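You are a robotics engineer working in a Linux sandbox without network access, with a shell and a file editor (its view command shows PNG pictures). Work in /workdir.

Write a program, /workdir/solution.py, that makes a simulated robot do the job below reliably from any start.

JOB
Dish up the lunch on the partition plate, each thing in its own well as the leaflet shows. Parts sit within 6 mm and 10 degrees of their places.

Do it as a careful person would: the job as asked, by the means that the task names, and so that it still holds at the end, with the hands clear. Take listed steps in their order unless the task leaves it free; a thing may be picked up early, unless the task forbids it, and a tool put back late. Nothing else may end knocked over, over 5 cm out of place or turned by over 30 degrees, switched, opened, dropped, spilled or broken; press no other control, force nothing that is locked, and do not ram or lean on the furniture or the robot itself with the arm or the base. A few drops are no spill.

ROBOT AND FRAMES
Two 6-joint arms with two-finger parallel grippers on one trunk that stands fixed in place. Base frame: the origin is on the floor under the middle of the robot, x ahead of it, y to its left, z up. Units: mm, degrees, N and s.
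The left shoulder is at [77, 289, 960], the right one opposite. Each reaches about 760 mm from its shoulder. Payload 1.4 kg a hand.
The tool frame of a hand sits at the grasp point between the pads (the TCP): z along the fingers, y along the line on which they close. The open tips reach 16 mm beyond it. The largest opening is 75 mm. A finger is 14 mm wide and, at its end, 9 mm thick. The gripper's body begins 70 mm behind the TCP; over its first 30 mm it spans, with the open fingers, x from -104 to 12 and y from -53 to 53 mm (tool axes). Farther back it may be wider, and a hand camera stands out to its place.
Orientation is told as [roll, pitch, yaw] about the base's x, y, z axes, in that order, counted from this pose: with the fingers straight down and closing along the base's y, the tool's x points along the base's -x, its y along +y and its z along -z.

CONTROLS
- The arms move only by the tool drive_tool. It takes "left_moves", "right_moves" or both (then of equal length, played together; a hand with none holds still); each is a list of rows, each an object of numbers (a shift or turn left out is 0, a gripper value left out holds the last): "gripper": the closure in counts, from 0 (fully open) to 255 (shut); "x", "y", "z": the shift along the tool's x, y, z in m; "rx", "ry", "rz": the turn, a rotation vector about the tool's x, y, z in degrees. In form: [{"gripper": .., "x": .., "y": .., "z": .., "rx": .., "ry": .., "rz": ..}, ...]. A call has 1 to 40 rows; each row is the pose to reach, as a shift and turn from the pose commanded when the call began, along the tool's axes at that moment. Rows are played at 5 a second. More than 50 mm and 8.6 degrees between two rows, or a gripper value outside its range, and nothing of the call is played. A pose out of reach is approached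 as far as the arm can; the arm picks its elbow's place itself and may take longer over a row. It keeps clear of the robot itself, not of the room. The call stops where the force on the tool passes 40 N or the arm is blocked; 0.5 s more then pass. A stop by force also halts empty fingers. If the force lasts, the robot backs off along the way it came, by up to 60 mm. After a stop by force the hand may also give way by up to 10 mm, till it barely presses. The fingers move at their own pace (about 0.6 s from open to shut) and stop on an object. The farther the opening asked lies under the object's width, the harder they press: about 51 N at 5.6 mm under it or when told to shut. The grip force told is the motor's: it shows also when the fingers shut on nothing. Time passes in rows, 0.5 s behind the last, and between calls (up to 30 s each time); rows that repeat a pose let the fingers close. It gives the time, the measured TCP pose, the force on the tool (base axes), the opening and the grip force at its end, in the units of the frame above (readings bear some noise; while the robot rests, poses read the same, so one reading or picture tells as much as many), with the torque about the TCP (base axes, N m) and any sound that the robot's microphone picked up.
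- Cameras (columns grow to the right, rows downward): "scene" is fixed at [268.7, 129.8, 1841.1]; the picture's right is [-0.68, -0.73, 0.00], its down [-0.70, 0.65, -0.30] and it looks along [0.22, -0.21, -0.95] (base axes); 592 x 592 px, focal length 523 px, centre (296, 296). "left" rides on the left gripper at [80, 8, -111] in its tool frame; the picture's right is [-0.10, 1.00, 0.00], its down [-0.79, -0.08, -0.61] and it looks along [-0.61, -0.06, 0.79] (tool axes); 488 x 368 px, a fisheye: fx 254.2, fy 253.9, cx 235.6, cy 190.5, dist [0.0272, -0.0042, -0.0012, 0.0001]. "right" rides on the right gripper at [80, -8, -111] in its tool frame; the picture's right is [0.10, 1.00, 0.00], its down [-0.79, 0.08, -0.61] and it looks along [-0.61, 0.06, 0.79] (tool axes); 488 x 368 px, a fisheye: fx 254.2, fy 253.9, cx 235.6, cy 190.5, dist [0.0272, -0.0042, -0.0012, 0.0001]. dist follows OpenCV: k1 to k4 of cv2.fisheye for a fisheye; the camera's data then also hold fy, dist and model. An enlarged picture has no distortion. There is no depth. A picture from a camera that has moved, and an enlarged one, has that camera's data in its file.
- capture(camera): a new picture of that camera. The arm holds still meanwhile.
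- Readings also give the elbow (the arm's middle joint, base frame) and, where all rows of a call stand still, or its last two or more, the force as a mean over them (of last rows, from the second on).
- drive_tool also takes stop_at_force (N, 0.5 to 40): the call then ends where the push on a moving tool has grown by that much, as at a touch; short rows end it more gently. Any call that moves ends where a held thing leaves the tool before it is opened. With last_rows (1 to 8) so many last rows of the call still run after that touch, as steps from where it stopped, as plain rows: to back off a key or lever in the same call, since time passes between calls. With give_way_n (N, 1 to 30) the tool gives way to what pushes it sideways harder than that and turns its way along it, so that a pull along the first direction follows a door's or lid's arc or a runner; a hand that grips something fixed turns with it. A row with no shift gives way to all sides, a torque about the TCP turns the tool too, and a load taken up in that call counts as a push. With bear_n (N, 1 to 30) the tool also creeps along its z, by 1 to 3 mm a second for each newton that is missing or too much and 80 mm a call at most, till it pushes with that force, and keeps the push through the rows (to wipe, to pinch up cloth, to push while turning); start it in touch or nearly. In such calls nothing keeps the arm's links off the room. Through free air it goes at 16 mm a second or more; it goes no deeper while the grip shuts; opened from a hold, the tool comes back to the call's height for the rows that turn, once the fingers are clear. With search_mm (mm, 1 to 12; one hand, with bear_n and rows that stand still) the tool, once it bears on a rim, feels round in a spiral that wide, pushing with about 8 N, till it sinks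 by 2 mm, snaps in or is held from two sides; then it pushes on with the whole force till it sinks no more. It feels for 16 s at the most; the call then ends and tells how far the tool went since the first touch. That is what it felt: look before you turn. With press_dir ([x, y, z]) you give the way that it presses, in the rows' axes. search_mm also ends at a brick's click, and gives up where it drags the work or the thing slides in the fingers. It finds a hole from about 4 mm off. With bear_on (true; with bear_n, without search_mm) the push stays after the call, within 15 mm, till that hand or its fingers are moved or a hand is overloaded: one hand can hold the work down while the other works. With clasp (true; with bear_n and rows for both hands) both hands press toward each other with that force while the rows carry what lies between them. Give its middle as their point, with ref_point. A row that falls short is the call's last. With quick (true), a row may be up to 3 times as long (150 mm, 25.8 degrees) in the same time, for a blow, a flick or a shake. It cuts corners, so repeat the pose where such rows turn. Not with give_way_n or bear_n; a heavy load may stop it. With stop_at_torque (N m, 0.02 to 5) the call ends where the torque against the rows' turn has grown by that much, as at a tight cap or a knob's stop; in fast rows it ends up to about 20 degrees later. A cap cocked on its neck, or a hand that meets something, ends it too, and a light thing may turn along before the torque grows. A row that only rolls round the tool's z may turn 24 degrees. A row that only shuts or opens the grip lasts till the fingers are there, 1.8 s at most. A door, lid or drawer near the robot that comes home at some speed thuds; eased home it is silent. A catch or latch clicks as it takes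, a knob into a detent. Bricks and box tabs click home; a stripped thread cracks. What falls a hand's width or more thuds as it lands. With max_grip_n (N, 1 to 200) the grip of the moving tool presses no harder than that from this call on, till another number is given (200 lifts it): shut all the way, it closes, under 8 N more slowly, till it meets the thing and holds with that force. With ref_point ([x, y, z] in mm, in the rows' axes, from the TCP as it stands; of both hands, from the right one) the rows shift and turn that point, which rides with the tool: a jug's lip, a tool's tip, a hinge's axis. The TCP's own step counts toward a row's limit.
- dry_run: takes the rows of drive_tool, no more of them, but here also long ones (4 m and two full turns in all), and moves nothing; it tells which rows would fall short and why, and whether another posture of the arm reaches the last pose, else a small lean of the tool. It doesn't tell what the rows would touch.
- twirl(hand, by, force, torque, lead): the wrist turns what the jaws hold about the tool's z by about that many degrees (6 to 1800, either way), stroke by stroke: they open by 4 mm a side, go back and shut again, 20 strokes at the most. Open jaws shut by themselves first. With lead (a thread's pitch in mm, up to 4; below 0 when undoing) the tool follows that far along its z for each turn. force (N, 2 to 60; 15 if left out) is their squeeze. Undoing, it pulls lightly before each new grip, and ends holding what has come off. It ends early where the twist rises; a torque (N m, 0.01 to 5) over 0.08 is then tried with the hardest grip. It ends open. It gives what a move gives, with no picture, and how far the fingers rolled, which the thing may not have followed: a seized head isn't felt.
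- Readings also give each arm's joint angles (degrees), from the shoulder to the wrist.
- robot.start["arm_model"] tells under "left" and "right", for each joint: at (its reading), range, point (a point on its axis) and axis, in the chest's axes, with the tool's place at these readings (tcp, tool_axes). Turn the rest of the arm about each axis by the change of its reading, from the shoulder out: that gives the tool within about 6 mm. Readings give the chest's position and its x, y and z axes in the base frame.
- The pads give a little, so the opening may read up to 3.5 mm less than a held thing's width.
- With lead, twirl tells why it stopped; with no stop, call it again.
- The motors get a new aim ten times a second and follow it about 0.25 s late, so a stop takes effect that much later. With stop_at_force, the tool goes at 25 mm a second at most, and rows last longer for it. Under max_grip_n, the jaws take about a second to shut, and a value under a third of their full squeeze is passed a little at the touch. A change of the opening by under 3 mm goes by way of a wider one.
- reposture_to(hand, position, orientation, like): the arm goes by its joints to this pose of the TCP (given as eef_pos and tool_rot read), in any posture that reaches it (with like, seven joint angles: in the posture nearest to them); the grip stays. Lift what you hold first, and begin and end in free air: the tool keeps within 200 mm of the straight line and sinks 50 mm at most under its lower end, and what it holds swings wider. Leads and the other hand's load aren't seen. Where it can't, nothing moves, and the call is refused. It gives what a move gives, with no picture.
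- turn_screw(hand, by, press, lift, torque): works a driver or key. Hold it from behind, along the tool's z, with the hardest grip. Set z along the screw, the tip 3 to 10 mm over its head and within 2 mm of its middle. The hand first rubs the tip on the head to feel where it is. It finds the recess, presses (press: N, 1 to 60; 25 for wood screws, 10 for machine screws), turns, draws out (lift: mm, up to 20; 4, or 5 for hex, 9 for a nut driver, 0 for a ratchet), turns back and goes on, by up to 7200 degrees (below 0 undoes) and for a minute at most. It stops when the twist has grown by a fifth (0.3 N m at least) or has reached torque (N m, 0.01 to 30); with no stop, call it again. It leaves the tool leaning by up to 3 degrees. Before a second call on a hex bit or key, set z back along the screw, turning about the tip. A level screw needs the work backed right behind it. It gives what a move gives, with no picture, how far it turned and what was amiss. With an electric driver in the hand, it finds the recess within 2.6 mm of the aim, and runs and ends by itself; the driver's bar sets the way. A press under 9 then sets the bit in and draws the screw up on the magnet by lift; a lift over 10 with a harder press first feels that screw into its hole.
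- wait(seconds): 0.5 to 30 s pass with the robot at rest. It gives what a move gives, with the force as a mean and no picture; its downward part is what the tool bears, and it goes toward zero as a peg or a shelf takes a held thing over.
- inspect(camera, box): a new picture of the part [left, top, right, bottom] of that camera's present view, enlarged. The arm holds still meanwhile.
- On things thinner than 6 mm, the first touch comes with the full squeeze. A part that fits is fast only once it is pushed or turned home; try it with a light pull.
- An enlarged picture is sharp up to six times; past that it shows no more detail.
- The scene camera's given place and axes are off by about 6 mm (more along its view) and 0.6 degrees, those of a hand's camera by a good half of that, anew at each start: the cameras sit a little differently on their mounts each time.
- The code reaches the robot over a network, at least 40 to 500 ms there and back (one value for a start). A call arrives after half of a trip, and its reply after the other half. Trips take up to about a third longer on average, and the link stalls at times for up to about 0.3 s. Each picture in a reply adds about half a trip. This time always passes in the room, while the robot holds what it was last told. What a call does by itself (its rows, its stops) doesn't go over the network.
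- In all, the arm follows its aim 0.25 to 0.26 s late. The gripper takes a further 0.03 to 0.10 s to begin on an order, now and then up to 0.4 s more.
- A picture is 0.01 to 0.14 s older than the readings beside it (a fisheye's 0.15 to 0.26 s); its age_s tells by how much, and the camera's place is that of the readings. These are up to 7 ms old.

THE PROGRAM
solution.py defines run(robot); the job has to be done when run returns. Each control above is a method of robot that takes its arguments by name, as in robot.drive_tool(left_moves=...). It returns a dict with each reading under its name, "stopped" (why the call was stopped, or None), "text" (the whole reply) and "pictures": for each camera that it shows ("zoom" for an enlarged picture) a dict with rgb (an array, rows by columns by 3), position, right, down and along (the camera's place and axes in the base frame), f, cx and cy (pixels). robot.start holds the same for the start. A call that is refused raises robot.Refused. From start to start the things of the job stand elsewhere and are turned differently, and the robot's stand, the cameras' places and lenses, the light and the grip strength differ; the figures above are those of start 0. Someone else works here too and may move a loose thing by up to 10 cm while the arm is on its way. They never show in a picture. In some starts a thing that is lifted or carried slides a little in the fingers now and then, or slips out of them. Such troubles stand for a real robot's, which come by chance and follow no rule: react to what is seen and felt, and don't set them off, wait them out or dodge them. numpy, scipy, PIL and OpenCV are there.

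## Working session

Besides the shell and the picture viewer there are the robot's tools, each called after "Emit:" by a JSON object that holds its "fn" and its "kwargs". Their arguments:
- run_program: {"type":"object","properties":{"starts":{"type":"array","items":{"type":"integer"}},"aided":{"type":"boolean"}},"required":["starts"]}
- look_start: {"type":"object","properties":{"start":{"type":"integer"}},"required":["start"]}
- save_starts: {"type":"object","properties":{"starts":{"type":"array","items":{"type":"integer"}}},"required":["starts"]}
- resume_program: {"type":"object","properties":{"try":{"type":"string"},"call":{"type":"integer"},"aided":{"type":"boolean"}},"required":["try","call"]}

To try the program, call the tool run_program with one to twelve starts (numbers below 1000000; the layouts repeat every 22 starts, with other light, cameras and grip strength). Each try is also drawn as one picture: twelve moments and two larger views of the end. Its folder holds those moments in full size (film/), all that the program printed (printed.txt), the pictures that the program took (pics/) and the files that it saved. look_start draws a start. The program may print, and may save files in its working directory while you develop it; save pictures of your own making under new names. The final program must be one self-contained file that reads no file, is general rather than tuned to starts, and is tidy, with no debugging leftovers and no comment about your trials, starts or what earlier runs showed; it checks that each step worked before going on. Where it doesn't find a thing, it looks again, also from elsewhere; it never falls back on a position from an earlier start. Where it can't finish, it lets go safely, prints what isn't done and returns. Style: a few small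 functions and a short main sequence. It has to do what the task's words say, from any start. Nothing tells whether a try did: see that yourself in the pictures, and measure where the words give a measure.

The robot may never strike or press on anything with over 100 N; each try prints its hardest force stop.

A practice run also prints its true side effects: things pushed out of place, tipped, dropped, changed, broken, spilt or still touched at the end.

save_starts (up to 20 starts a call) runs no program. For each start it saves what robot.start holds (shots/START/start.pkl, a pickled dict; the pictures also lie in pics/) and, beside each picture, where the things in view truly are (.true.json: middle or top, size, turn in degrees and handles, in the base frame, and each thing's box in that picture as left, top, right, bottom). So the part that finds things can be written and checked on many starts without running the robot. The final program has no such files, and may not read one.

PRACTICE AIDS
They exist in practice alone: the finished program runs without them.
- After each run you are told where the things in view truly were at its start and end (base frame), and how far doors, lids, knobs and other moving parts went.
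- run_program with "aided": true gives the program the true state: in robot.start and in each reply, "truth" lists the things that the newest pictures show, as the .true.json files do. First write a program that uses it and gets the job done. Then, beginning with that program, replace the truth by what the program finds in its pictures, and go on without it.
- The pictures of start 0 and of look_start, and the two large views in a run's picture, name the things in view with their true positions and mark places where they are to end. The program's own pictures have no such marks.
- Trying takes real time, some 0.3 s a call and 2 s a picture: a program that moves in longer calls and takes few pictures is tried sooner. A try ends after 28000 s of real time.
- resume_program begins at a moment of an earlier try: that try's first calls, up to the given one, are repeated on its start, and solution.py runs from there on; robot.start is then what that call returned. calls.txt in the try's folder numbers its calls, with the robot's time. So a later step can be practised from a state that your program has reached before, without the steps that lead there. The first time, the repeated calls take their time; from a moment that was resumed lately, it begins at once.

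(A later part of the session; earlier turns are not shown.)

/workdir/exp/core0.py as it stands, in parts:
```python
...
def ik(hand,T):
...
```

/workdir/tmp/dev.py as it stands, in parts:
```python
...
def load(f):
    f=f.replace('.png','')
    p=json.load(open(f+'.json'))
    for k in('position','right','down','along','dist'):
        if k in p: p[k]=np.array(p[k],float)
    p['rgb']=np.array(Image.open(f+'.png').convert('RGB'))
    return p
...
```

View /workdir/tmp/a.png

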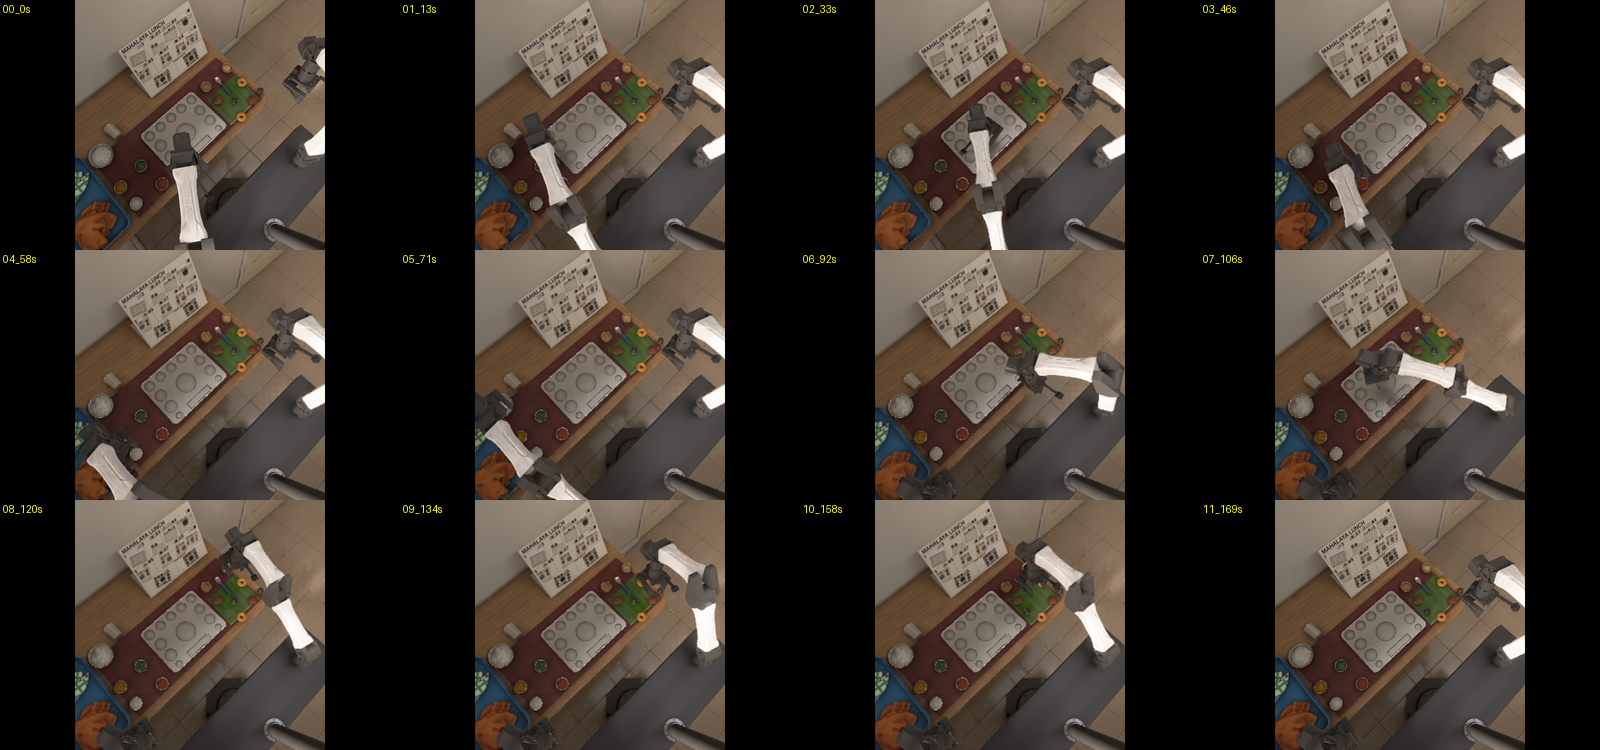

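```bash
mkdir -p /workdir/src && cd /workdir && cat > src/a_geometry.py <<'E'
"""Dish up the lunch on the partition plate, in the order and the wells that the leaflet shows.

The hand cameras find the plate and the things, and the plate serves to calibrate both arms.
Each thing is then looked at, moved by the best-suited hand and grip, and looked at again.
Lengths are in mm and angles in degrees; a pose is a 4 x 4 matrix in the base frame.
"""
from dataclasses import dataclass
from itertools import product

import cv2
import numpy as np
from numpy.linalg import inv, norm
from scipy import ndimage
from scipy.optimize import least_squares, linear_sum_assignment
from scipy.spatial.transform import Rotation


# ---------------------------------------------------------------- geometry

def shift(x=0.0, y=0.0, z=0.0):
    pose = np.eye(4)
    pose[:3, 3] = x, y, z
    return pose


def twist(step):
    """The pose(s) given by a shift and a rotation vector."""
    step = np.asarray(step, float)
    pose = np.tile(np.eye(4), step.shape[:-1] + (1, 1))
    pose[..., :3, :3] = Rotation.from_rotvec(step[..., 3:], degrees=True).as_matrix()
    pose[..., :3, 3] = step[..., :3]
    return pose


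def untwist(pose):
    return np.r_[pose[:3, 3], Rotation.from_matrix(pose[:3, :3]).as_rotvec(degrees=True)]


def turn(axis, degrees):
    """The turn(s) about the axis 'x', 'y' or 'z'."""
    return twist(np.multiply.outer(degrees, np.eye(6)[3 + "xyz".index(axis)]))


def carry(pose, points):
    """Points given in the frame of the pose(s), told in the frame outside."""
    return points @ np.swapaxes(pose[..., :3, :3], -1, -2) + pose[..., None, :3, 3]


def bearing(vector):
    return np.degrees(np.arctan2(vector[..., 1], vector[..., 0]))


def slant(pose):
    return np.degrees(np.arccos(np.clip(pose[..., 2, 2], -1, 1)))


def wrap(degrees):
    return (degrees + 180) % 360 - 180


def circle(radius, z=0.0, x=0.0, y=0.0, count=32):
    angles = np.linspace(0, 2 * np.pi, count, endpoint=False)
    return np.c_[x + radius * np.cos(angles), y + radius * np.sin(angles), np.full(count, z)]


def lathe(*profile):
    """Points on a round body, from pairs of radius and height."""
    return np.vstack([circle(radius, z) for radius, z in profile])


def block(xs, ys, zs):
    return np.array(list(product(xs, ys, zs)), float)


# ---------------------------------------------------------------- the arms' build

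SHOULDERS = {"left": np.array([60.0, 300, 960]), "right": np.array([60.0, -300, 960])}
SHOULDER_OUT, UPPER_ARM, FOREARM, WRIST_LINK = 20.0, 264.0, 252.3, 73.9
WRIST = np.array([-44, 0, -166.4])  # in the tool frame
ELBOW_CRANK = 13.76
DOWN = np.diag([-1.0, 1, -1, 1])
UP = np.array([0.0, 0, 1])
OPEN = 75.0


def tool_pose(position, roll=0, pitch=0, yaw=0):
    return shift(*position) @ turn("z", yaw) @ turn("y", pitch) @ turn("x", roll) @ DOWN


class Posture:
    """The arm's joints for one pose of the tool or a stack of them."""

    def __init__(self, hand, tool):
        self.fingers, back = tool[..., :3, 2], -tool[..., :3, 0]
        self.wrist = tool[..., :3, :3] @ WRIST + tool[..., :3, 3]
        arm = self.wrist - SHOULDERS[hand]
        self.out = arm * [1, 1, 0] / norm(arm[..., :2], axis=-1, keepdims=True)
        self.side = np.cross(UP, self.out)
        lean = np.arctan2(np.sum(self.fingers * self.out, -1), -self.fingers[..., 2])
        self.hinge = self.out * np.cos(lean)[..., None] + UP * np.sin(lean)[..., None]
        self.shoulder = SHOULDERS[hand] + SHOULDER_OUT * self.out
        self.forearm_end = self.wrist + WRIST_LINK * np.cross(self.hinge, self.side)
        span = self.forearm_end - self.shoulder
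        self.stretch = norm(span, axis=-1)
        bend = np.arccos(np.clip((self.stretch ** 2 - UPPER_ARM ** 2 - FOREARM ** 2) / (2 * UPPER_ARM * FOREARM), -1, 1))
        rise = (np.arctan2(np.sum(span * self.out, -1), span[..., 2])
                - np.arctan2(FOREARM * np.sin(bend), UPPER_ARM + FOREARM * np.cos(bend)))
        self.elbow = self.shoulder + UPPER_ARM * (self.out * np.sin(rise)[..., None] + UP * np.cos(rise)[..., None])
        self.bend = np.degrees(bend)
        self.pitch = 180 - np.degrees(rise + bend + lean) - ELBOW_CRANK
        self.sway = np.degrees(np.arcsin(np.sum(self.fingers * self.side, -1)))
        self.roll = np.degrees(np.arctan2(-np.sum(np.cross(self.hinge, back) * self.fingers, -1),
                                          np.sum(self.hinge * back, -1)))

    def strain(self):
        """0 at ease, 1 at the edge of what the arm does safely."""
        stretched = np.clip((self.stretch - 440) / 40, 0, 1)
        return np.max([(self.stretch - 470) / 36, (abs(self.pitch) - 74 + 12 * stretched) / 10,
                       (abs(self.sway) - 60) / 20, (abs(self.roll) - 100) / 14, (self.bend - 140) / 15,
                       0 * stretched], axis=0)

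    def axes(self):
        return [(self.shoulder - SHOULDER_OUT * self.out, UP), (self.shoulder, self.side), (self.elbow, self.side),
                (self.forearm_end, self.side), (self.wrist, self.hinge), (self.wrist, self.fingers)]

    def loads(self):
        """The torque of the arm's own weight on each joint, in N m."""
        masses = [(0, self.shoulder), (1.5, (self.shoulder + self.elbow) / 2), (1.0, (self.elbow + self.forearm_end) / 2),
                  (0.5, self.forearm_end), (0.4, self.wrist), (0.7, self.wrist + 76 * self.fingers)]
        return np.array([-9.81e-3 * np.cross(sum(kg * (at - point) for kg, at in masses[joint:]), UP) @ axis
                         for joint, (point, axis) in enumerate(self.axes())])


def finger(opening, side):
    """The corners of one finger in the tool frame."""
    sections = [(16, -4, 3), (0, -17, 8.5), (-32, -44, 18), (-47, -69, 22), (-70, -96, 25)]
    return np.array([(x, side * (opening / 2 + y), z) for z, rear, thick in sections
                     for x, y in ((8, 0), (8, thick), (rear, 0), (rear, 3))], float)
E
cat > tmp/t1.py <<'E'
exec(open('src/a_geometry.py').read())
import sys,pickle; sys.path[:0]=['tmp','exp']
import core0
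np.set_printoptions(suppress=True,precision=2,linewidth=200)
for T in (tool_pose((400,100,800),5,-30,20),tool_pose((300,400,900),-15,10,-70)):
    p=Posture('left',T); print(core0.ik('left',T),p.stretch,p.bend+13.76,p.pitch,p.sway,p.roll,p.loads(),p.strain())
print(Posture('left',T@turn('z',[0,10,-50])).strain())
E
python3 tmp/t1.py
```

```text
(array([-37.08,  31.6 , 107.87,  27.63,  27.74,  55.23]), np.float64(351.84657480757454)) 351.84657480757454 107.87327634608742 27.634913159128807 27.742674048513113 55.2286877073435 [ 0.    9.05  4.5   0.28 -0.24  0.  ] 0.0
(array([  8.91,  16.47, 108.62,  71.66,   6.59, -76.62]), np.float64(349.375844219256)) 349.375844219256 108.62073786087575 71.6605721861129 6.5926268249226245 -76.61754500977744 [ 0.    6.92  4.46 -0.38 -0.06 -0.  ] 0.0
[0. 0. 0.]
```

```bash
cd /workdir && cat > src/b_view.py <<'E'


# ---------------------------------------------------------------- pictures

TONES = np.array([[1 / 3, 1, 0], [1 / 3, -1, 1], [1 / 3, 0, -1]], np.float32)  # brightness, red-green, green-blue


class View:
    """A picture of a hand camera; `camera` is set to where the camera truly stood."""

    def __init__(self, picture, tool, opening):
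        self.lens, self.tool_read = picture, tool
        axes = np.stack([picture["right"], picture["down"], picture["along"]], 1)
        self.camera = twist(np.r_[picture["position"], Rotation.from_matrix(axes).as_rotvec(degrees=True)])
        self.mount = inv(tool) @ self.camera
        self.tone = cv2.GaussianBlur(np.log(picture["rgb"].astype(np.float32) + 15) @ TONES, (0, 0), 0.7)
        self.free = np.zeros(self.tone.shape[:2], np.uint8)
        cv2.circle(self.free, (int(picture["cx"]), int(picture["cy"])), 268, 1, -1)
        for part in finger(opening, 1), finger(opening, -1), block((-20, 14), (-56, 56), (-66, -100)):
            self.hide(carry(tool, part), 7)
        self.free[[0, -1]] = self.free[:, [0, -1]] = 0

    def hide(self, points, margin=0):
        hull = cv2.convexHull(self.pixels(points).astype(np.int32))
        cv2.fillConvexPoly(self.free, hull, 0)
        cv2.polylines(self.free, [hull], True, 0, 2 * margin + 1)

    def pixels(self, points):
        seen = (points - self.camera[:3, 3]) @ self.camera[:3, :3]
        off_axis = np.hypot(seen[..., 0], seen[..., 1]) + 1e-9
        angle = np.arctan2(off_axis, seen[..., 2])
        scale = angle * np.polyval([*self.lens["dist"][::-1], 1], np.minimum(angle, 1.3) ** 2) / off_axis
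        return (seen[..., :2] * scale[..., None] * (self.lens["f"], self.lens["fy"])
                + (self.lens["cx"] - 0.5, self.lens["cy"] - 0.5))

    def sample(self, pixels):
        """The tones at a sheet of pixels, and whether the hand leaves them in sight."""
        pixels = pixels.astype(np.float32)
        return (cv2.remap(self.tone, pixels, None, cv2.INTER_LINEAR, borderMode=cv2.BORDER_REPLICATE),
                cv2.remap(self.free, pixels, None, cv2.INTER_NEAREST) > 0)


class Grid:
    """A level patch of the room, cut into square cells."""

    def __init__(self, low, high, cell=2.0):
        self.low, self.cell = np.array(low, float), cell
        self.xy = np.stack(np.meshgrid(*(np.arange(a, b, cell) for a, b in zip(low, high)), indexing="ij"), -1)

    def seen(self, view, z):
        """The picture as from straight above, for things at that height, and how sharp it is there."""
        points = np.dstack([self.xy, np.full(self.xy.shape[:2], z)])
        tone, free = view.sample(view.pixels(points))
        ray = view.camera[:3, 3] - points
        return tone, (free * ray[..., 2] / norm(ray, axis=-1) ** 3).astype(np.float32)

    def kernel(self, radius):
        """Offsets from a middle cell, as complex numbers."""
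        steps = np.arange(-int(radius / self.cell), int(radius / self.cell) + 1) * self.cell
        return steps[:, None] + 1j * steps

    def index(self, xy):
        cells = np.round((xy - self.low) / self.cell).astype(int)
        return tuple(np.clip(cells[..., axis], 0, self.xy.shape[axis] - 1) for axis in (0, 1))

    def peaks(self, score, spacing, count):
        """The best local maxima, as pairs of score and place."""
        top = (score == ndimage.maximum_filter(score, int(2 * spacing / self.cell) + 1)) & (score > 0)
        order = np.argsort(-score[top])[:count]
        return list(zip(score[top][order], self.xy[top][order]))


def correlate(image, kernel):
    return cv2.filter2D(image.astype(np.float32), -1, kernel.astype(np.float32), borderType=cv2.BORDER_CONSTANT)


def ring_score(grid, tone, free, radius):
    """How well edges run round each cell at that radius (up to 1), and the share of the ring in sight."""
    slope = np.gradient(tone, axis=0) + 1j * np.gradient(tone, axis=1)
    free = cv2.erode(free.astype(np.uint8), np.ones((3, 3)))
    edges = free * (slope ** 2).sum(-1) / ((abs(slope) ** 2).sum(-1) + 0.025 ** 2)
    offsets = grid.kernel(radius + 6)
    ring = np.exp(-0.5 * ((abs(offsets) - radius) / 2) ** 2)
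    ring /= ring.sum()
    facing = ring * np.exp(2j * np.angle(offsets))
    share = correlate(free, ring)
    return (correlate(edges.real, facing.real) + correlate(edges.imag, facing.imag)) / np.maximum(share, 0.6), share


# ---------------------------------------------------------------- fitting shapes to edges

def hollow_edge(tones):
    """The plate's wells are darker than its top."""
    return np.gradient(tones[..., 0] - tones[..., 1] / 3, axis=1) * 30


def any_edge(tones):
    return norm(np.gradient(tones, axis=1), axis=-1) * 16


def bright_line(tones):
    """A steel rim."""
    light = np.pad(tones[..., 0] - tones[..., 1] / 2 - tones[..., 2] / 2, ((0, 0), (4, 4)), "edge")
    return (light[:, 4:-4] - (light[:, :-8] + light[:, 8:]) / 2) * 5


@dataclass
class Curve:
    """A flat loop on a body or, if solid, the silhouette of a convex cloud of points."""
    points: np.ndarray
    response: callable
    solid: bool = False

    def trace(self, view, pose):
        """Points along the curve as this view shows it, and the way that it runs there."""
        points = self.points
        if self.solid:
            pixels = view.pixels(carry(pose, points)).astype(np.float32)
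            corners = points[cv2.convexHull(pixels, returnPoints=False)[:, 0]]
            corners = np.vstack([corners, corners[:1]])
            run = np.r_[0, np.cumsum(norm(np.diff(view.pixels(carry(pose, corners)), axis=0), axis=1))]
            marks = np.linspace(0, run[-1], 48, endpoint=False)
            points = np.stack([np.interp(marks, run, column) for column in corners.T], 1)
        return points, np.roll(points, -1, 0) - np.roll(points, 1, 0)


def match_edges(view, pose, curves, reach):
    """For points on the curves: the nearest clear edge across them, within `reach` pixels."""
    steps = np.arange(-reach - 2, reach + 2.1, 0.5)
    found = []
    for curve in curves:
        points, ways = curve.trace(view, pose)
        pixels = view.pixels(carry(pose, points))
        along = view.pixels(carry(pose, points + ways / 100)) - pixels
        across = np.c_[-along[:, 1], along[:, 0]] / (norm(along, axis=1, keepdims=True) + 1e-9)
        tones, free = view.sample(pixels[:, None] + steps[:, None] * across[:, None])
        response = curve.response(tones)
        clear = np.clip(response, 0, None)
        best = (clear / (clear + 1) * np.exp(-0.5 * (steps / reach) ** 2))[:, 2:-2].argmax(1) + 2
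        rows = np.arange(len(points))
        for _ in range(2):
            best = np.clip(best + np.sign(response[rows, best + 1] - response[rows, best - 1]).astype(int)
                           * (np.maximum(response[rows, best + 1], response[rows, best - 1]) > response[rows, best]),
                           1, len(steps) - 2)
        before, peak, after = (response[rows, best + k] for k in (-1, 0, 1))
        offset = steps[best] + 0.25 * np.clip((after - before) / np.maximum(2 * peak - before - after, 1e-6), -2, 2)
        found.append(np.c_[points, across, offset, np.clip(peak, 0, 1)][free[:, len(steps) // 2]])
    return np.split(np.vstack(found), [3, 5, 6], axis=1)


def fit(views, pose, curves, leeway, reaches=(8, 6, 4, 3, 2, 2)):
    """Shift and turn a body onto its edges. Gives the pose, the share of edges met, and how many were in sight."""
    start, nudges = pose, twist(np.eye(6) * 0.01)
    for reach in reaches:
        slopes, offsets, weights = [], [], []
        for view in views:
            points, across, offset, clearness = match_edges(view, pose, curves, reach)
            moved = view.pixels(carry(pose @ nudges, points)) - view.pixels(carry(pose, points))
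            slopes.append((moved * across).sum(-1).T * 100)
            offsets.append(offset[:, 0])
            weights.append(clearness[:, 0])
        slopes, offsets, weights = np.vstack(slopes), np.concatenate(offsets), np.concatenate(weights)
        stiffness, step = np.diag(4.0 / np.square(leeway)), np.zeros(6)
        for width in reach, reach / 3, reach / 5:
            trust = slopes.T * weights / (1 + ((offsets - slopes @ step) / width) ** 2)
            step = np.linalg.solve(trust @ slopes + stiffness, trust @ offsets + stiffness @ untwist(inv(pose) @ start))
        pose = pose @ twist(step)
    met = weights * np.exp(-0.5 * ((offsets - slopes @ step) / 0.8) ** 2)
    return pose, met.sum() / max(len(met), 20), len(met)
E
cat > src/c_plate.py <<'E'


# ---------------------------------------------------------------- the plate

PLATE_TOP, PLATE_HEIGHT, WELL_DEPTH, MAT_HEIGHT = 764.0, 14.0, 12.0, 10.0
PLATE_HALF = np.array([135.0, 180])
WELLS = {  # x (away from the spoon's slot), y and radius, in the plate's frame
    "dal": (99.5, 144, 28), "rasam": (99.5, 72, 28), "greens": (99.5, 0, 28), "curd": (99.5, -72, 28),
    "tumbler": (99.5, -144, 28), "rice": (-12.5, 0, 52.7), "spice": (25, -135, 29.5), "cashew": (-50, -135, 29.5),
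    "vadai": (25, 135, 31.8), "cake": (-50, 135, 31.8), "left ball": (-112, 135, 18), "right ball": (-112, -135, 18)}
SLOT = (-112, 0)
ROOM = Grid((150, -600), (880, 620))


def plate_curves():
    wells = [Curve(circle(radius, 0, x, y, int(radius)), hollow_edge) for x, y, radius in WELLS.values()]
    bend = circle(18, count=16)
    corners = np.vstack([np.roll(bend, -4 * k, 0)[:5] + [*(PLATE_HALF - 18) * signs, 0]
                         for k, signs in enumerate([(1, 1), (-1, 1), (-1, -1), (1, -1)])])
    border = np.vstack([np.linspace(a, b, int(norm(b - a) / 9) + 1, endpoint=False)
                        for a, b in zip(corners, np.roll(corners, -1, 0))])
    return wells + [Curve(border[::-1], hollow_edge)]


PLATE_CURVES = plate_curves()


def level(pose):
    """The plate's pose with its height and levelness put right."""
    return shift(*pose[:2, 3], PLATE_TOP) @ turn("z", bearing(pose[:3, 0]))


def fit_plate(view, guess, tries=6):
    """The plate's pose as one view shows it, or None."""
    random = np.random.default_rng(0)
    best = None, 0.55
    for attempt in range(tries):
        start = guess @ twist(random.normal(size=6) * [6, 6, 6, 2, 2, 2] * min(attempt, 1))
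        pose, share, count = fit([view], start, PLATE_CURVES, [30, 30, 30, 8, 8, 8], (14, 10, 7, 5, 3, 2, 2))
        if share > best[1] and count > 150:
            best = pose, share
        if best[1] > 0.75:
            break
    return best


def search_plate(view):
    """Look for the pattern of the wells anywhere in a view. Gives the pose and the share of edges met."""
    grid = Grid((150, -400), (800, 400))
    tone, sharpness = grid.seen(view, PLATE_TOP)
    rings = {radius: ndimage.maximum_filter(ring_score(grid, tone, sharpness > 0, radius)[0], 9)
             for radius in {well[2] for well in WELLS.values()}}
    guesses = []
    for yaw in range(0, 360, 5):
        score = sum(rings[radius][grid.index(grid.xy[::3, ::3] + carry(turn("z", yaw), np.array([[x, y, 0]]))[0, :2])]
                    for x, y, radius in WELLS.values())
        x, y = grid.xy[::3, ::3].reshape(-1, 2)[score.argmax()]
        guesses.append((score.max(), x, y, yaw))
    return max((fit_plate(view, shift(x, y, PLATE_TOP) @ turn("z", yaw), 4) for _, x, y, yaw in sorted(guesses)[-4:]),
               key=lambda found: found[1])


# ---------------------------------------------------------------- calibration

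class Calibration:
    """How a hand and its camera truly stand, against what the motors read."""
    USUAL = np.r_[np.zeros(6), 0.03, 0.2, 0.65, 0.65, np.zeros(9)]
    SPREAD = np.r_[[2.5] * 6, 0.1, 0.15, 0.3, 0.3, [3.5] * 3, [0.4] * 3, [1.5] * 3]

    def __init__(self, hand, values=USUAL):
        self.hand = hand
        self.offsets, self.sag, self.mount, self.base = np.split(values, [6, 10, 16])

    def tool(self, read):
        posture = Posture(self.hand, read)
        errors = self.offsets + np.r_[0, self.sag, 0] * posture.loads()
        true = read
        for (point, axis), error in reversed(list(zip(posture.axes(), errors))):
            true = shift(*point) @ twist(np.r_[0, 0, 0, axis * error]) @ shift(*-point) @ true
        return shift(*self.base) @ true

    def reading(self, true):
        """What the motors read when the tool truly stands so."""
        read = true
        for _ in range(4):
            read = true @ inv(self.tool(read)) @ read
        return read

    def camera(self, view):
        return self.tool(view.tool_read) @ view.mount @ twist(self.mount)


def calibrate(sightings, plate):
    """Solve for both arms and the plate; a sighting is a view and the plate's pose in its camera's frame."""
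    size, hands = len(Calibration.USUAL), list(sightings)

    def unpack(values):
        arms = {hand: Calibration(hand, Calibration.USUAL + Calibration.SPREAD * values[3 + k * size:3 + (k + 1) * size])
                for k, hand in enumerate(hands)}
        return arms, plate @ twist([values[0], values[1], 0, 0, 0, values[2]])

    def misfit(values):
        arms, moved = unpack(values)
        errors = np.array([untwist(inv(moved) @ arms[hand].camera(view) @ seen) / [1, 1, 1, 0.25, 0.25, 0.25]
                           for hand in hands for view, seen in sightings[hand]])
        errors /= (1 + (errors ** 2).sum(1, keepdims=True) / 25) ** 0.35
        return np.r_[errors.ravel(), values[3:]]

    return unpack(least_squares(misfit, np.zeros(3 + size * len(hands)), ftol=1e-3, max_nfev=12).x)
E
cat > tmp/lib.py <<'E'
import glob,sys,pickle,time,json
for f in sorted(glob.glob('/workdir/src/*.py')): exec(compile(open(f).read(),f,'exec'))
from PIL import Image
np.set_printoptions(suppress=True,precision=2,linewidth=200)
def save(f,a): Image.fromarray(np.clip(a,0,255).astype(np.uint8)).save(f)
def mkview(e):
    h=e['hand']; r=e['r']; return View(e['pic'],tool_pose(r[h+'_eef_pos'],*r[h+'_tool_rot']),r[h+'_grip_width'])
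def true_plate(truth):
    t=[t for t in truth if 'plate' in t['name']][0]; return shift(*t['centre'][:2],764)@turn('z',t['yaw']+90)
def draw(v,pose,curves,im=None,k=2,col=(0,255,255)):
    if im is None: im=cv2.resize(v.lens['rgb'],None,fx=k,fy=k,interpolation=cv2.INTER_CUBIC)
    for c in curves:
        for u in v.pixels(carry(pose,c.trace(v,pose)[0])):
            if abs(u).max()<3000: cv2.circle(im,tuple(((u+.5)*k*16-8).astype(int).tolist()),12,col,-1,cv2.LINE_AA,4)
    return im
def sheet(f,ims,cols):
    ims=list(ims)
    while len(ims)%cols: ims.append(ims[0]*0)
    save(f,np.vstack([np.hstack(ims[i:i+cols]) for i in range(0,len(ims),cols)]))
E
cat > tmp/t2.py <<'E'
exec(open('tmp/lib.py').read())
for s in (0,2,7,9,6,11):
    D=pickle.load(open(f'runs/008_start{s}/log.pkl','rb')); P=true_plate(D['truth'])
    for h in SHOULDERS:
        out=[]
        for e in [e for e in D['log'] if e['tag']=='survey' and e['hand']==h][3:]:
            v=mkview(e); v.camera=Calibration(h).camera(v); t=time.time(); p,q=search_plate(v)
            out.append('%.2f %s %.1fs'%(q,None if p is None else np.round(untwist(inv(P)@p)).astype(int),time.time()-t))
        print(s,h,' | '.join(out))
E
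python3 tmp/t2.py
```

```text
0 left 0.71 [-4  0  2 -1  0  3] 2.5s | 0.75 [-5  8  4 -1  0  3] 1.7s | 0.55 None 2.3s
0 right 0.63 [35 14 17  1 -9 -2] 1.9s | 0.69 [ 5  8  3  0 -7 -1] 1.9s | 0.55 None 2.5s
2 left 0.55 None 2.0s | 0.66 [ 2 -3  0 -1  0  4] 1.9s | 0.78 [-1  7  1 -1  0  4] 1.6s
2 right 0.55 None 2.0s | 0.65 [-15  -6  -5  -1   3   0] 2.0s | 0.70 [-15  -9  -8  -2   2   0] 2.2s
7 left 0.55 None 2.4s | 0.65 [-10   0  -9  -1   3   0] 2.3s | 0.70 [-12   2 -13  -1   3   0] 2.0s
7 right 0.55 None 1.9s | 0.72 [-18  -7   0   0   4   0] 2.0s | 0.82 [-19  -9 -10  -1   4   0] 1.6s
9 left 0.55 None 2.7s | 0.75 [ -8 -13   0  -5  -1   0] 2.3s | 0.73 [-13 -16 -13  -6   0   0] 3.1s
9 right 0.55 None 2.3s | 0.75 [  9 -12  -2  -1  -2   4] 2.0s | 0.69 [  4 -11  -2  -1  -2   3] 2.0s
6 left 0.55 None 2.0s | 0.77 [-2 -2 -6  0  1  5] 1.6s | 0.80 [-3  8 -7  0  2  5] 1.6s
6 right 0.55 None 2.1s | 0.80 [-21  -7  -9  -1   1   6] 1.5s | 0.84 [-22   3 -10  -1   1   6] 1.5s
11 left 0.55 None 2.6s | 0.72 [-8  3 -4 -1  1  1] 2.2s | 0.78 [-10   5  -5  -1   1   1] 2.0s
11 right 0.55 None 2.0s | 0.76 [-17  -2  -8  -1   2   0] 1.5s | 0.81 [-16  -5 -11  -1   2   0] 1.5s
```

```bash
cd /workdir && cat > tmp/t3.py <<'E'
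exec(open('tmp/lib.py').read())
ims=[]
for s,h,i in ((2,'right',4),(7,'left',5),(0,'left',5),(9,'right',8)):
    D=pickle.load(open(f'runs/008_start{s}/log.pkl','rb')); P=true_plate(D['truth'])
    e=[e for e in D['log'] if e['hand']==h][i]
    v=mkview(e); v.camera=Calibration(h).camera(v); p,q=fit_plate(v,P,12); print(q)
    im=draw(v,P if p is None else p,PLATE_CURVES); m=cv2.resize(v.free,None,fx=2,fy=2)==0; im[m,0]=im[m,0]//2+80; ims.append(im)
sheet('tmp/a.png',ims,2)
E
python3 tmp/t3.py
```

```text
0.6539132790697938
0.6992824689313765
0.55
0.7641137024791106
```

View /workdir/tmp/a.png

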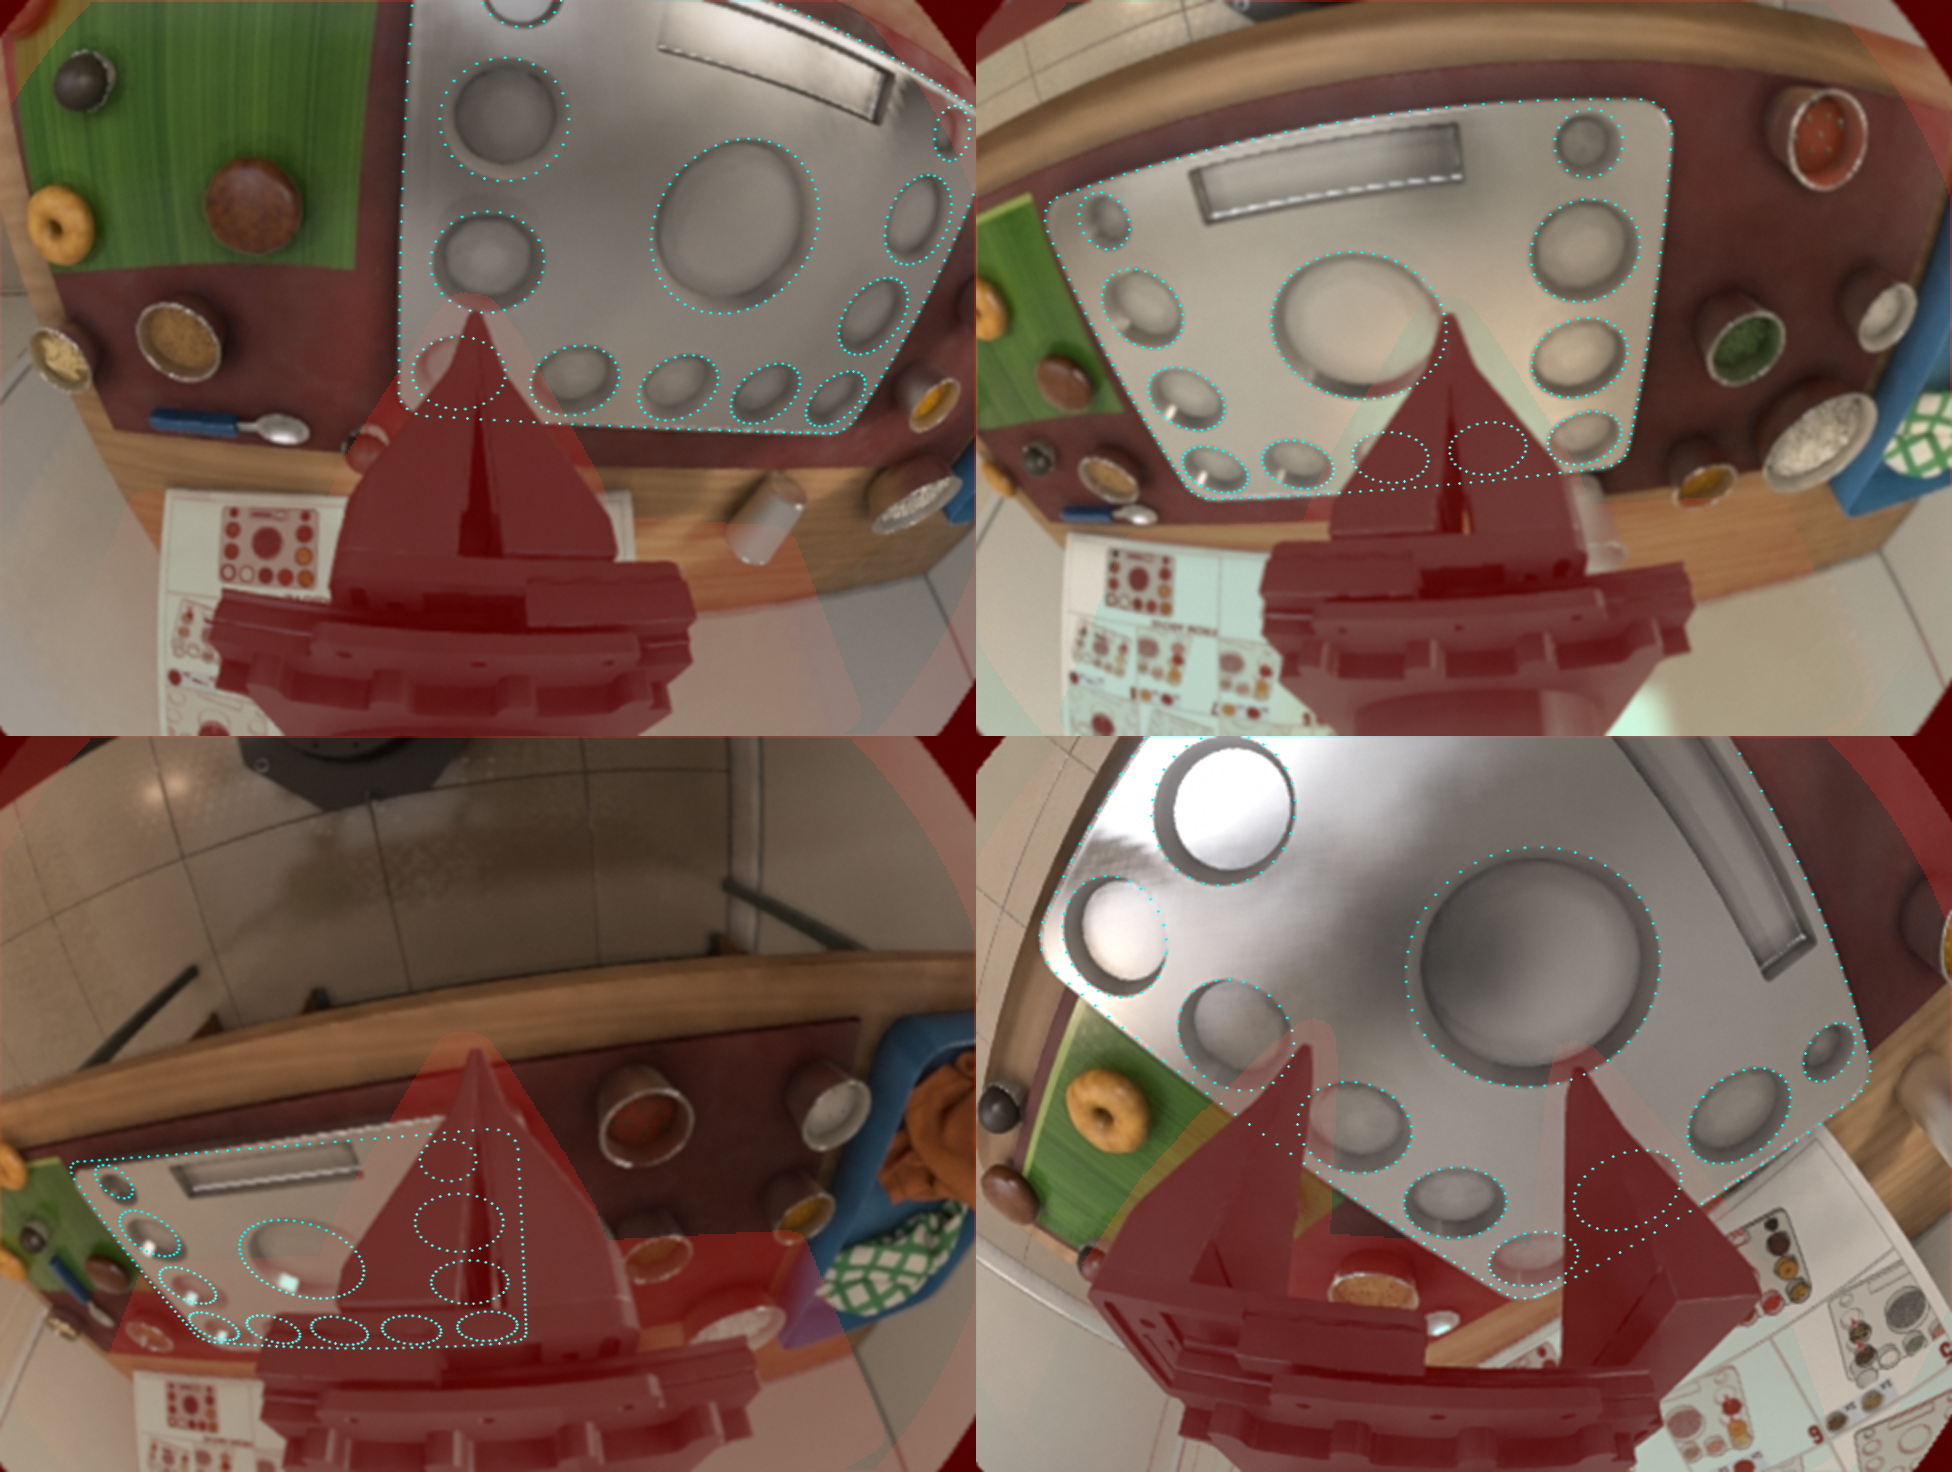

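```bash
cd /workdir && python3 - <<'E'
import re
s=open('src/b_view.py').read()
s=s.replace("block((-20, 14), (-56, 56), (-66, -100))","block((-20, 9), (-50, 50), (-72, -100))")
open('src/b_view.py','w').write(s)
s=open('src/a_geometry.py').read()
s=s.replace("(-32, -44, 18), (-47, -69, 22)","(-32, -44, 21), (-47, -69, 24)")
open('src/a_geometry.py','w').write(s)
E
cat > tmp/t4.py <<'E'
exec(open('tmp/lib.py').read())
import os
bias={}
for s in (0,2,7,9,6,11):
    D=pickle.load(open(f'runs/008_start{s}/log.pkl','rb')); P=true_plate(D['truth'])
    S={h:[] for h in SHOULDERS}; cal={h:Calibration(h) for h in SHOULDERS}; t=time.time(); plate=None
    for h in SHOULDERS:
        L=[e for e in D['log'] if e['hand']==h and e['tag']!='hover']
        for e in L[4:]+L[:4]:
            v=mkview(e); v.camera=cal[h].camera(v)
            p,q=search_plate(v) if not S[h] else fit_plate(v,plate)
            if p is None: print('-',end=' '); continue
            print('%.2f'%q,end=' ')
            if plate is None: plate=level(p)
            S[h].append((v,inv(v.camera)@p))
            for i,c in enumerate(PLATE_CURVES):
                pts,ac,off,cl=match_edges(v,p,[c],2); ok=cl[:,0]>.6
                sc=(ac*(v.pixels(carry(p,pts+np.cross(pts-c.points.mean(0),[0,0,0])+ (pts-c.points.mean(0))/norm(pts-c.points.mean(0),axis=1,keepdims=True)))-v.pixels(carry(p,pts)))).sum(1)
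                bias.setdefault(i,[]).append(np.c_[pts-c.points.mean(0),off[:,0]/sc][ok&(abs(sc)>.6)])
            if len(S[h]) in (1,4): cal,plate=calibrate(S,plate)
    cal,plate=calibrate(S,plate); print('\n',s,'%.0fs'%(time.time()-t),untwist(inv(P)@plate))
    for h in S:
        E=np.array([untwist(inv(plate)@cal[h].camera(v)@x) for v,x in S[h]]); print('  ',h,len(E),np.sqrt((E**2).mean(0)),cal[h].offsets,cal[h].sag,cal[h].mount,cal[h].base)
    pickle.dump(({h:np.r_[c.offsets,c.sag,c.mount,c.base] for h,c in cal.items()},plate),open(f'tmp/cal{s}.pkl','wb'))
for i,b in bias.items():
    b=np.vstack(b); a=np.arctan2(b[:,1],b[:,0]); print(i,len(b),np.linalg.lstsq(np.c_[np.cos(a),np.sin(a),1+0*a,np.cos(2*a)],b[:,3],rcond=None)[0])
E
python3 tmp/t4.py
```

```text
0.72 - 0.72 0.71 0.68 0.69 0.70 0.71 0.74 0.67 0.69 0.71 0.71 0.67 - - - - - - - - - 0.59 - - 
 0 21s [-30.39 -22.94   0.     0.     0.    -2.58]
   left 12 [4.85 4.06 5.34 0.5  0.84 0.15] [-3.53 -0.26 -0.32  1.46  0.36  2.4 ] [0.03 0.18 0.87 0.76] [-1.16  1.14  6.08 -0.51  0.11  0.22] [-0.24 -0.67 -1.05]
   right 2 [5.46 2.61 4.26 0.51 1.63 0.15] [-3.43 -1.42  3.57  4.79  1.15 -1.93] [-0.08  0.26  0.66  0.65] [ 2.95  1.8  -0.27  0.3   0.52  0.23] [0.24 0.67 0.23]
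0.66 0.80 0.70 0.74 0.67 0.69 0.64 0.66 0.74 0.73 0.69 - 0.64 0.65 0.70 0.70 0.64 0.68 0.72 0.62 0.69 0.73 0.59 0.63 - 0.62 
 2 29s [-4.3   8.57  0.    0.    0.    0.88]
   left 12 [0.97 1.03 1.56 0.27 0.52 0.13] [ 0.41 -0.79 -0.21  1.21  1.72  3.6 ] [0.05 0.18 0.74 0.76] [-1.09 -1.52  2.08 -0.03 -0.35 -0.12] [ 0.05 -0.44  0.04]
   right 12 [0.82 1.13 2.3  0.24 0.58 0.13] [ 1.01 -1.25 -0.27 -1.22  0.33  0.23] [0.08 0.17 0.83 0.57] [-0.23 -0.38  5.15 -0.26  0.08  0.07] [-0.05  0.44 -0.21]
0.65 0.70 0.66 0.69 0.67 0.69 0.65 0.68 0.69 0.64 0.64 - - 0.72 0.82 0.81 0.73 0.81 0.79 0.75 0.82 0.79 0.73 0.73 - - 
 7 27s [-0.31  4.21  0.    0.    0.    0.65]
   left 11 [0.93 1.05 2.25 0.39 0.31 0.11] [ 0.18 -1.48  0.12 -0.69  1.89 -0.2 ] [0.06 0.18 0.8  0.75] [-2.36  0.24 -5.23 -0.35  0.19  0.22] [ 0.05 -1.55  0.17]
   right 11 [0.66 1.04 2.21 0.29 0.52 0.14] [ 1.23 -1.52 -0.02 -2.23 -1.69  0.99] [0.11 0.15 0.61 0.51] [ 0.51 -1.02  0.98 -0.54  0.18  0.15] [-0.05  1.55  0.29]
0.75 0.73 0.71 0.71 0.71 0.71 0.63 0.65 0.71 0.73 - - - 0.75 0.69 0.72 0.70 0.75 0.79 0.70 0.76 0.70 0.79 0.77 - 0.77 
 9 25s [ 4.83  5.28  0.    0.    0.   -1.79]
   left 10 [2.28 2.27 3.05 0.44 0.47 0.17] [-1.96  0.17 -1.07 -3.66  2.78 -0.07] [0.02 0.26 0.82 0.73] [-0.88  0.18 -4.42 -0.53 -0.2  -0.12] [-0.14  0.11  0.5 ]
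   right 12 [0.67 0.54 0.89 0.21 0.16 0.15] [-1.97 -0.9   0.56 -0.83  1.62  3.28] [0.05 0.08 0.47 0.58] [ 1.2  -0.75  4.34 -0.34 -0.11 -0.03] [ 0.14 -0.11 -0.14]
0.77 0.79 0.80 0.79 0.80 0.80 0.73 0.74 0.82 0.80 0.78 - - 0.80 0.84 0.82 0.79 0.86 0.81 0.84 0.82 0.82 0.73 0.78 - - 
 6 20s [-4.91  2.25  0.    0.    0.   -0.05]
   left 11 [0.7  0.76 1.27 0.19 0.32 0.1 ] [-0.12 -1.19  0.36 -0.43  0.37  4.45] [0.06 0.16 0.6  0.73] [-0.2   0.48  0.13 -0.45 -0.07  0.09] [-0.02 -0.28  0.3 ]
   right 11 [0.46 0.55 0.56 0.14 0.17 0.1 ] [-0.39 -0.81 -0.33  0.29  0.58  5.2 ] [0.05 0.18 0.66 0.62] [-0.11 -1.92 -2.52 -0.28 -0.08  0.11] [0.02 0.28 0.44]
0.72 0.78 0.75 0.76 0.73 0.78 0.72 0.74 0.80 0.77 0.73 - - 0.76 0.81 0.80 0.77 0.82 0.81 0.72 0.81 0.75 0.73 0.77 - - 
 11 20s [-5.35  1.88  0.    0.    0.    0.18]
   left 11 [0.61 0.62 0.97 0.25 0.27 0.09] [-0.3  -0.93 -0.13  0.25  1.12  0.26] [0.05 0.18 0.61 0.74] [-3.23  0.06  0.52 -0.04 -0.06  0.08] [ 0.   -1.27 -0.  ]
   right 11 [0.64 0.74 1.15 0.18 0.4  0.11] [ 0.4  -1.3   0.24 -0.73 -0.06 -0.23] [0.08 0.17 0.63 0.54] [-3.14  4.79  2.5  -0.51  0.11  0.19] [-0.    1.27  0.7 ]
0 1020 [-0.42 -0.52 -0.57  0.04]
1 1379 [-0.35 -0.23 -0.45  0.  ]
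2 1502 [-0.35 -0.02 -0.43  0.05]
3 1534 [-0.37  0.19 -0.44  0.04]
4 1115 [-0.43  0.47 -0.51  0.04]
5 3856 [ 0.07  0.07 -0.41 -0.01]
6 1498 [ 0.34  0.49 -0.53 -0.  ]
7 1513 [-0.22  0.44 -0.57 -0.14]
8 1489 [ 0.33 -0.47 -0.36 -0.01]
9 1590 [-0.31 -0.33 -0.41  0.  ]
10 871 [ 0.99 -0.34 -0.68 -0.02]
11 847 [ 1.02  0.51 -0.63 -0.12]
12 4427 [0.65 0.22 0.87 0.08]
```

```bash
cd /workdir && python3 - <<'E'
s=open('src/b_view.py').read()
s=s.replace('''self.tone = cv2.GaussianBlur(np.log(picture["rgb"].astype(np.float32) + 15) @ TONES, (0, 0), 0.7)
        self.free = np.zeros(self.tone.shape[:2], np.uint8)''','''self.light = cv2.GaussianBlur(picture["rgb"].astype(np.float32) + 15, (0, 0), 0.7)
        self.free = np.zeros(self.light.shape[:2], np.uint8)''')
s=s.replace('''"""The tones at a sheet of pixels, and whether the hand leaves them in sight."""''','''"""The colours at a sheet of pixels, and whether the hand leaves them in sight."""''')
s=s.replace("cv2.remap(self.tone,","cv2.remap(self.light,")
s=s.replace('''tone, free = view.sample(view.pixels(points))
        ray = view.camera[:3, 3] - points
        return tone,''','''light, free = view.sample(view.pixels(points))
        ray = view.camera[:3, 3] - points
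        return np.log(light) @ TONES,''')
s=s.replace('''tones, free = view.sample(pixels[:, None] + steps[:, None] * across[:, None])
        response = curve.response(tones)''','''light, free = view.sample(pixels[:, None] + steps[:, None] * across[:, None])
        response = curve.response(light / light.mean(1, keepdims=True) @ TONES)''')
open('src/b_view.py','w').write(s)
s=open('tmp/t4.py').read()
s=s.replace("        L=[e for","        plate=None\n        L=[e for").replace("cal,plate=calibrate(S,plate)\n    cal","c,plate=calibrate({h:S[h]},plate); cal.update(c)\n    cal")
open('tmp/t4.py','w').write(s)
E
python3 tmp/t4.py
```

```text
0.78 - 0.78 0.77 0.75 0.75 0.78 0.77 0.80 0.73 0.77 0.80 0.76 0.74 - - - - - - - - 0.58 0.63 0.58 0.70 
 0 21s [-24.2  -16.27   0.     0.     0.    -1.87]
   left 12 [4.78 3.88 5.42 0.51 0.83 0.14] [-2.64 -0.06 -0.39  1.56  0.38  2.53] [0.03 0.12 0.74 0.77] [-1.17  1.47  5.66 -0.5   0.11  0.22] [-0.17 -0.44 -0.89]
   right 5 [8.76 2.87 6.87 0.44 1.18 0.14] [-2.32  1.23 -0.12  7.11  1.98 -1.65] [0.02 0.37 1.3  0.65] [ 1.37  5.13 -2.45  0.02  0.07 -0.05] [ 0.17  0.44 -0.86]
0.70 0.83 0.73 0.76 0.72 0.73 0.66 0.69 0.77 0.76 0.73 - 0.68 0.69 0.75 0.74 0.70 0.73 0.76 0.67 0.74 0.78 0.64 0.68 - 0.66 
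 2 21s [-4.27  8.61  0.    0.    0.    0.9 ]
   left 12 [0.88 1.   1.41 0.26 0.43 0.12] [ 0.4  -0.79 -0.24  1.25  1.73  3.59] [0.05 0.18 0.73 0.76] [-0.89 -1.55  1.96 -0.02 -0.36 -0.13] [ 0.05 -0.39  0.03]
   right 12 [0.67 0.96 2.15 0.24 0.5  0.14] [ 1.02 -1.16 -0.3  -1.13  0.32  0.22] [0.08 0.15 0.78 0.57] [-0.48 -0.23  4.77 -0.26  0.09  0.09] [-0.05  0.39 -0.16]
0.73 0.78 0.74 0.76 0.74 0.77 0.72 0.74 0.77 0.74 0.74 - - 0.76 0.85 0.84 0.76 0.84 0.81 0.77 0.84 0.82 0.76 0.76 - - 
 7 18s [0.13 4.25 0.   0.   0.   0.68]
   left 11 [0.93 1.04 2.14 0.38 0.25 0.1 ] [ 0.19 -1.33  0.08 -0.67  1.91 -0.2 ] [0.05 0.17 0.76 0.74] [-2.12  0.34 -5.43 -0.33  0.15  0.18] [ 0.05 -1.45  0.28]
   right 11 [0.65 0.99 2.24 0.29 0.52 0.13] [ 1.21 -1.28 -0.18 -2.17 -1.7   0.94] [0.11 0.14 0.59 0.51] [ 0.41 -0.96  0.72 -0.56  0.2   0.17] [-0.05  1.45  0.34]
0.81 0.78 0.77 0.75 0.75 0.75 0.68 0.68 0.76 0.78 - - - 0.78 0.73 0.75 0.74 0.79 0.82 0.74 0.79 0.74 0.83 0.81 - 0.81 
 9 19s [ 4.56  5.18  0.    0.    0.   -1.77]
   left 10 [2.19 2.29 2.98 0.43 0.47 0.16] [-1.94  0.14 -1.02 -3.61  2.76 -0.08] [0.03 0.24 0.79 0.73] [-0.85  0.22 -4.64 -0.55 -0.19 -0.12] [-0.13  0.19  0.56]
   right 12 [0.62 0.51 0.83 0.19 0.14 0.15] [-1.95 -0.92  0.57 -0.86  1.67  3.26] [0.05 0.08 0.46 0.58] [ 1.15 -0.71  4.33 -0.32 -0.11 -0.02] [ 0.13 -0.19 -0.09]
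0.81 0.83 0.84 0.83 0.84 0.83 0.76 0.78 0.85 0.83 0.83 - - 0.83 0.86 0.84 0.83 0.88 0.83 0.87 0.85 0.84 0.75 0.82 - - 
 6 14s [-4.62  2.2   0.    0.    0.   -0.05]
   left 11 [0.71 0.75 1.26 0.19 0.29 0.1 ] [-0.12 -1.05  0.29 -0.39  0.38  4.46] [0.06 0.15 0.59 0.72] [-0.08  0.47 -0.03 -0.46 -0.09  0.08] [-0.02 -0.23  0.34]
   right 11 [0.45 0.55 0.51 0.12 0.16 0.09] [-0.41 -0.69 -0.38  0.34  0.57  5.17] [0.04 0.17 0.63 0.62] [-0.21 -1.8  -2.76 -0.29 -0.06  0.13] [0.02 0.23 0.41]
0.79 0.85 0.80 0.82 0.79 0.84 0.76 0.79 0.85 0.83 0.79 - - 0.80 0.85 0.84 0.80 0.85 0.84 0.75 0.85 0.79 0.76 0.80 - - 
 11 13s [-5.03  2.    0.    0.    0.    0.22]
   left 11 [0.58 0.61 0.91 0.23 0.23 0.09] [-0.27 -0.76 -0.16  0.28  1.11  0.25] [0.04 0.16 0.59 0.73] [-3.15  0.06  0.29 -0.06 -0.06  0.08] [ 0.   -1.18  0.09]
   right 11 [0.63 0.69 1.13 0.19 0.38 0.11] [ 0.4  -1.07  0.1  -0.67 -0.07 -0.28] [0.07 0.16 0.61 0.54] [-3.3   4.87  2.21 -0.53  0.13  0.21] [-0.    1.18  0.76]
0 1027 [-0.39 -0.43 -0.44  0.02]
1 1389 [-0.33 -0.21 -0.34 -0.01]
2 1522 [-0.34 -0.03 -0.34  0.03]
3 1550 [-0.36  0.18 -0.34  0.04]
4 1139 [-0.39  0.39 -0.39  0.01]
5 3906 [ 0.06  0.07 -0.31  0.  ]
6 1547 [ 0.36  0.42 -0.42 -0.  ]
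7 1563 [-0.27  0.37 -0.47 -0.12]
8 1495 [ 0.34 -0.38 -0.23 -0.02]
9 1597 [-0.36 -0.24 -0.28  0.01]
10 869 [ 0.87 -0.23 -0.52 -0.02]
11 853 [ 0.86  0.41 -0.47 -0.09]
12 4482 [0.53 0.16 0.7  0.05]
```

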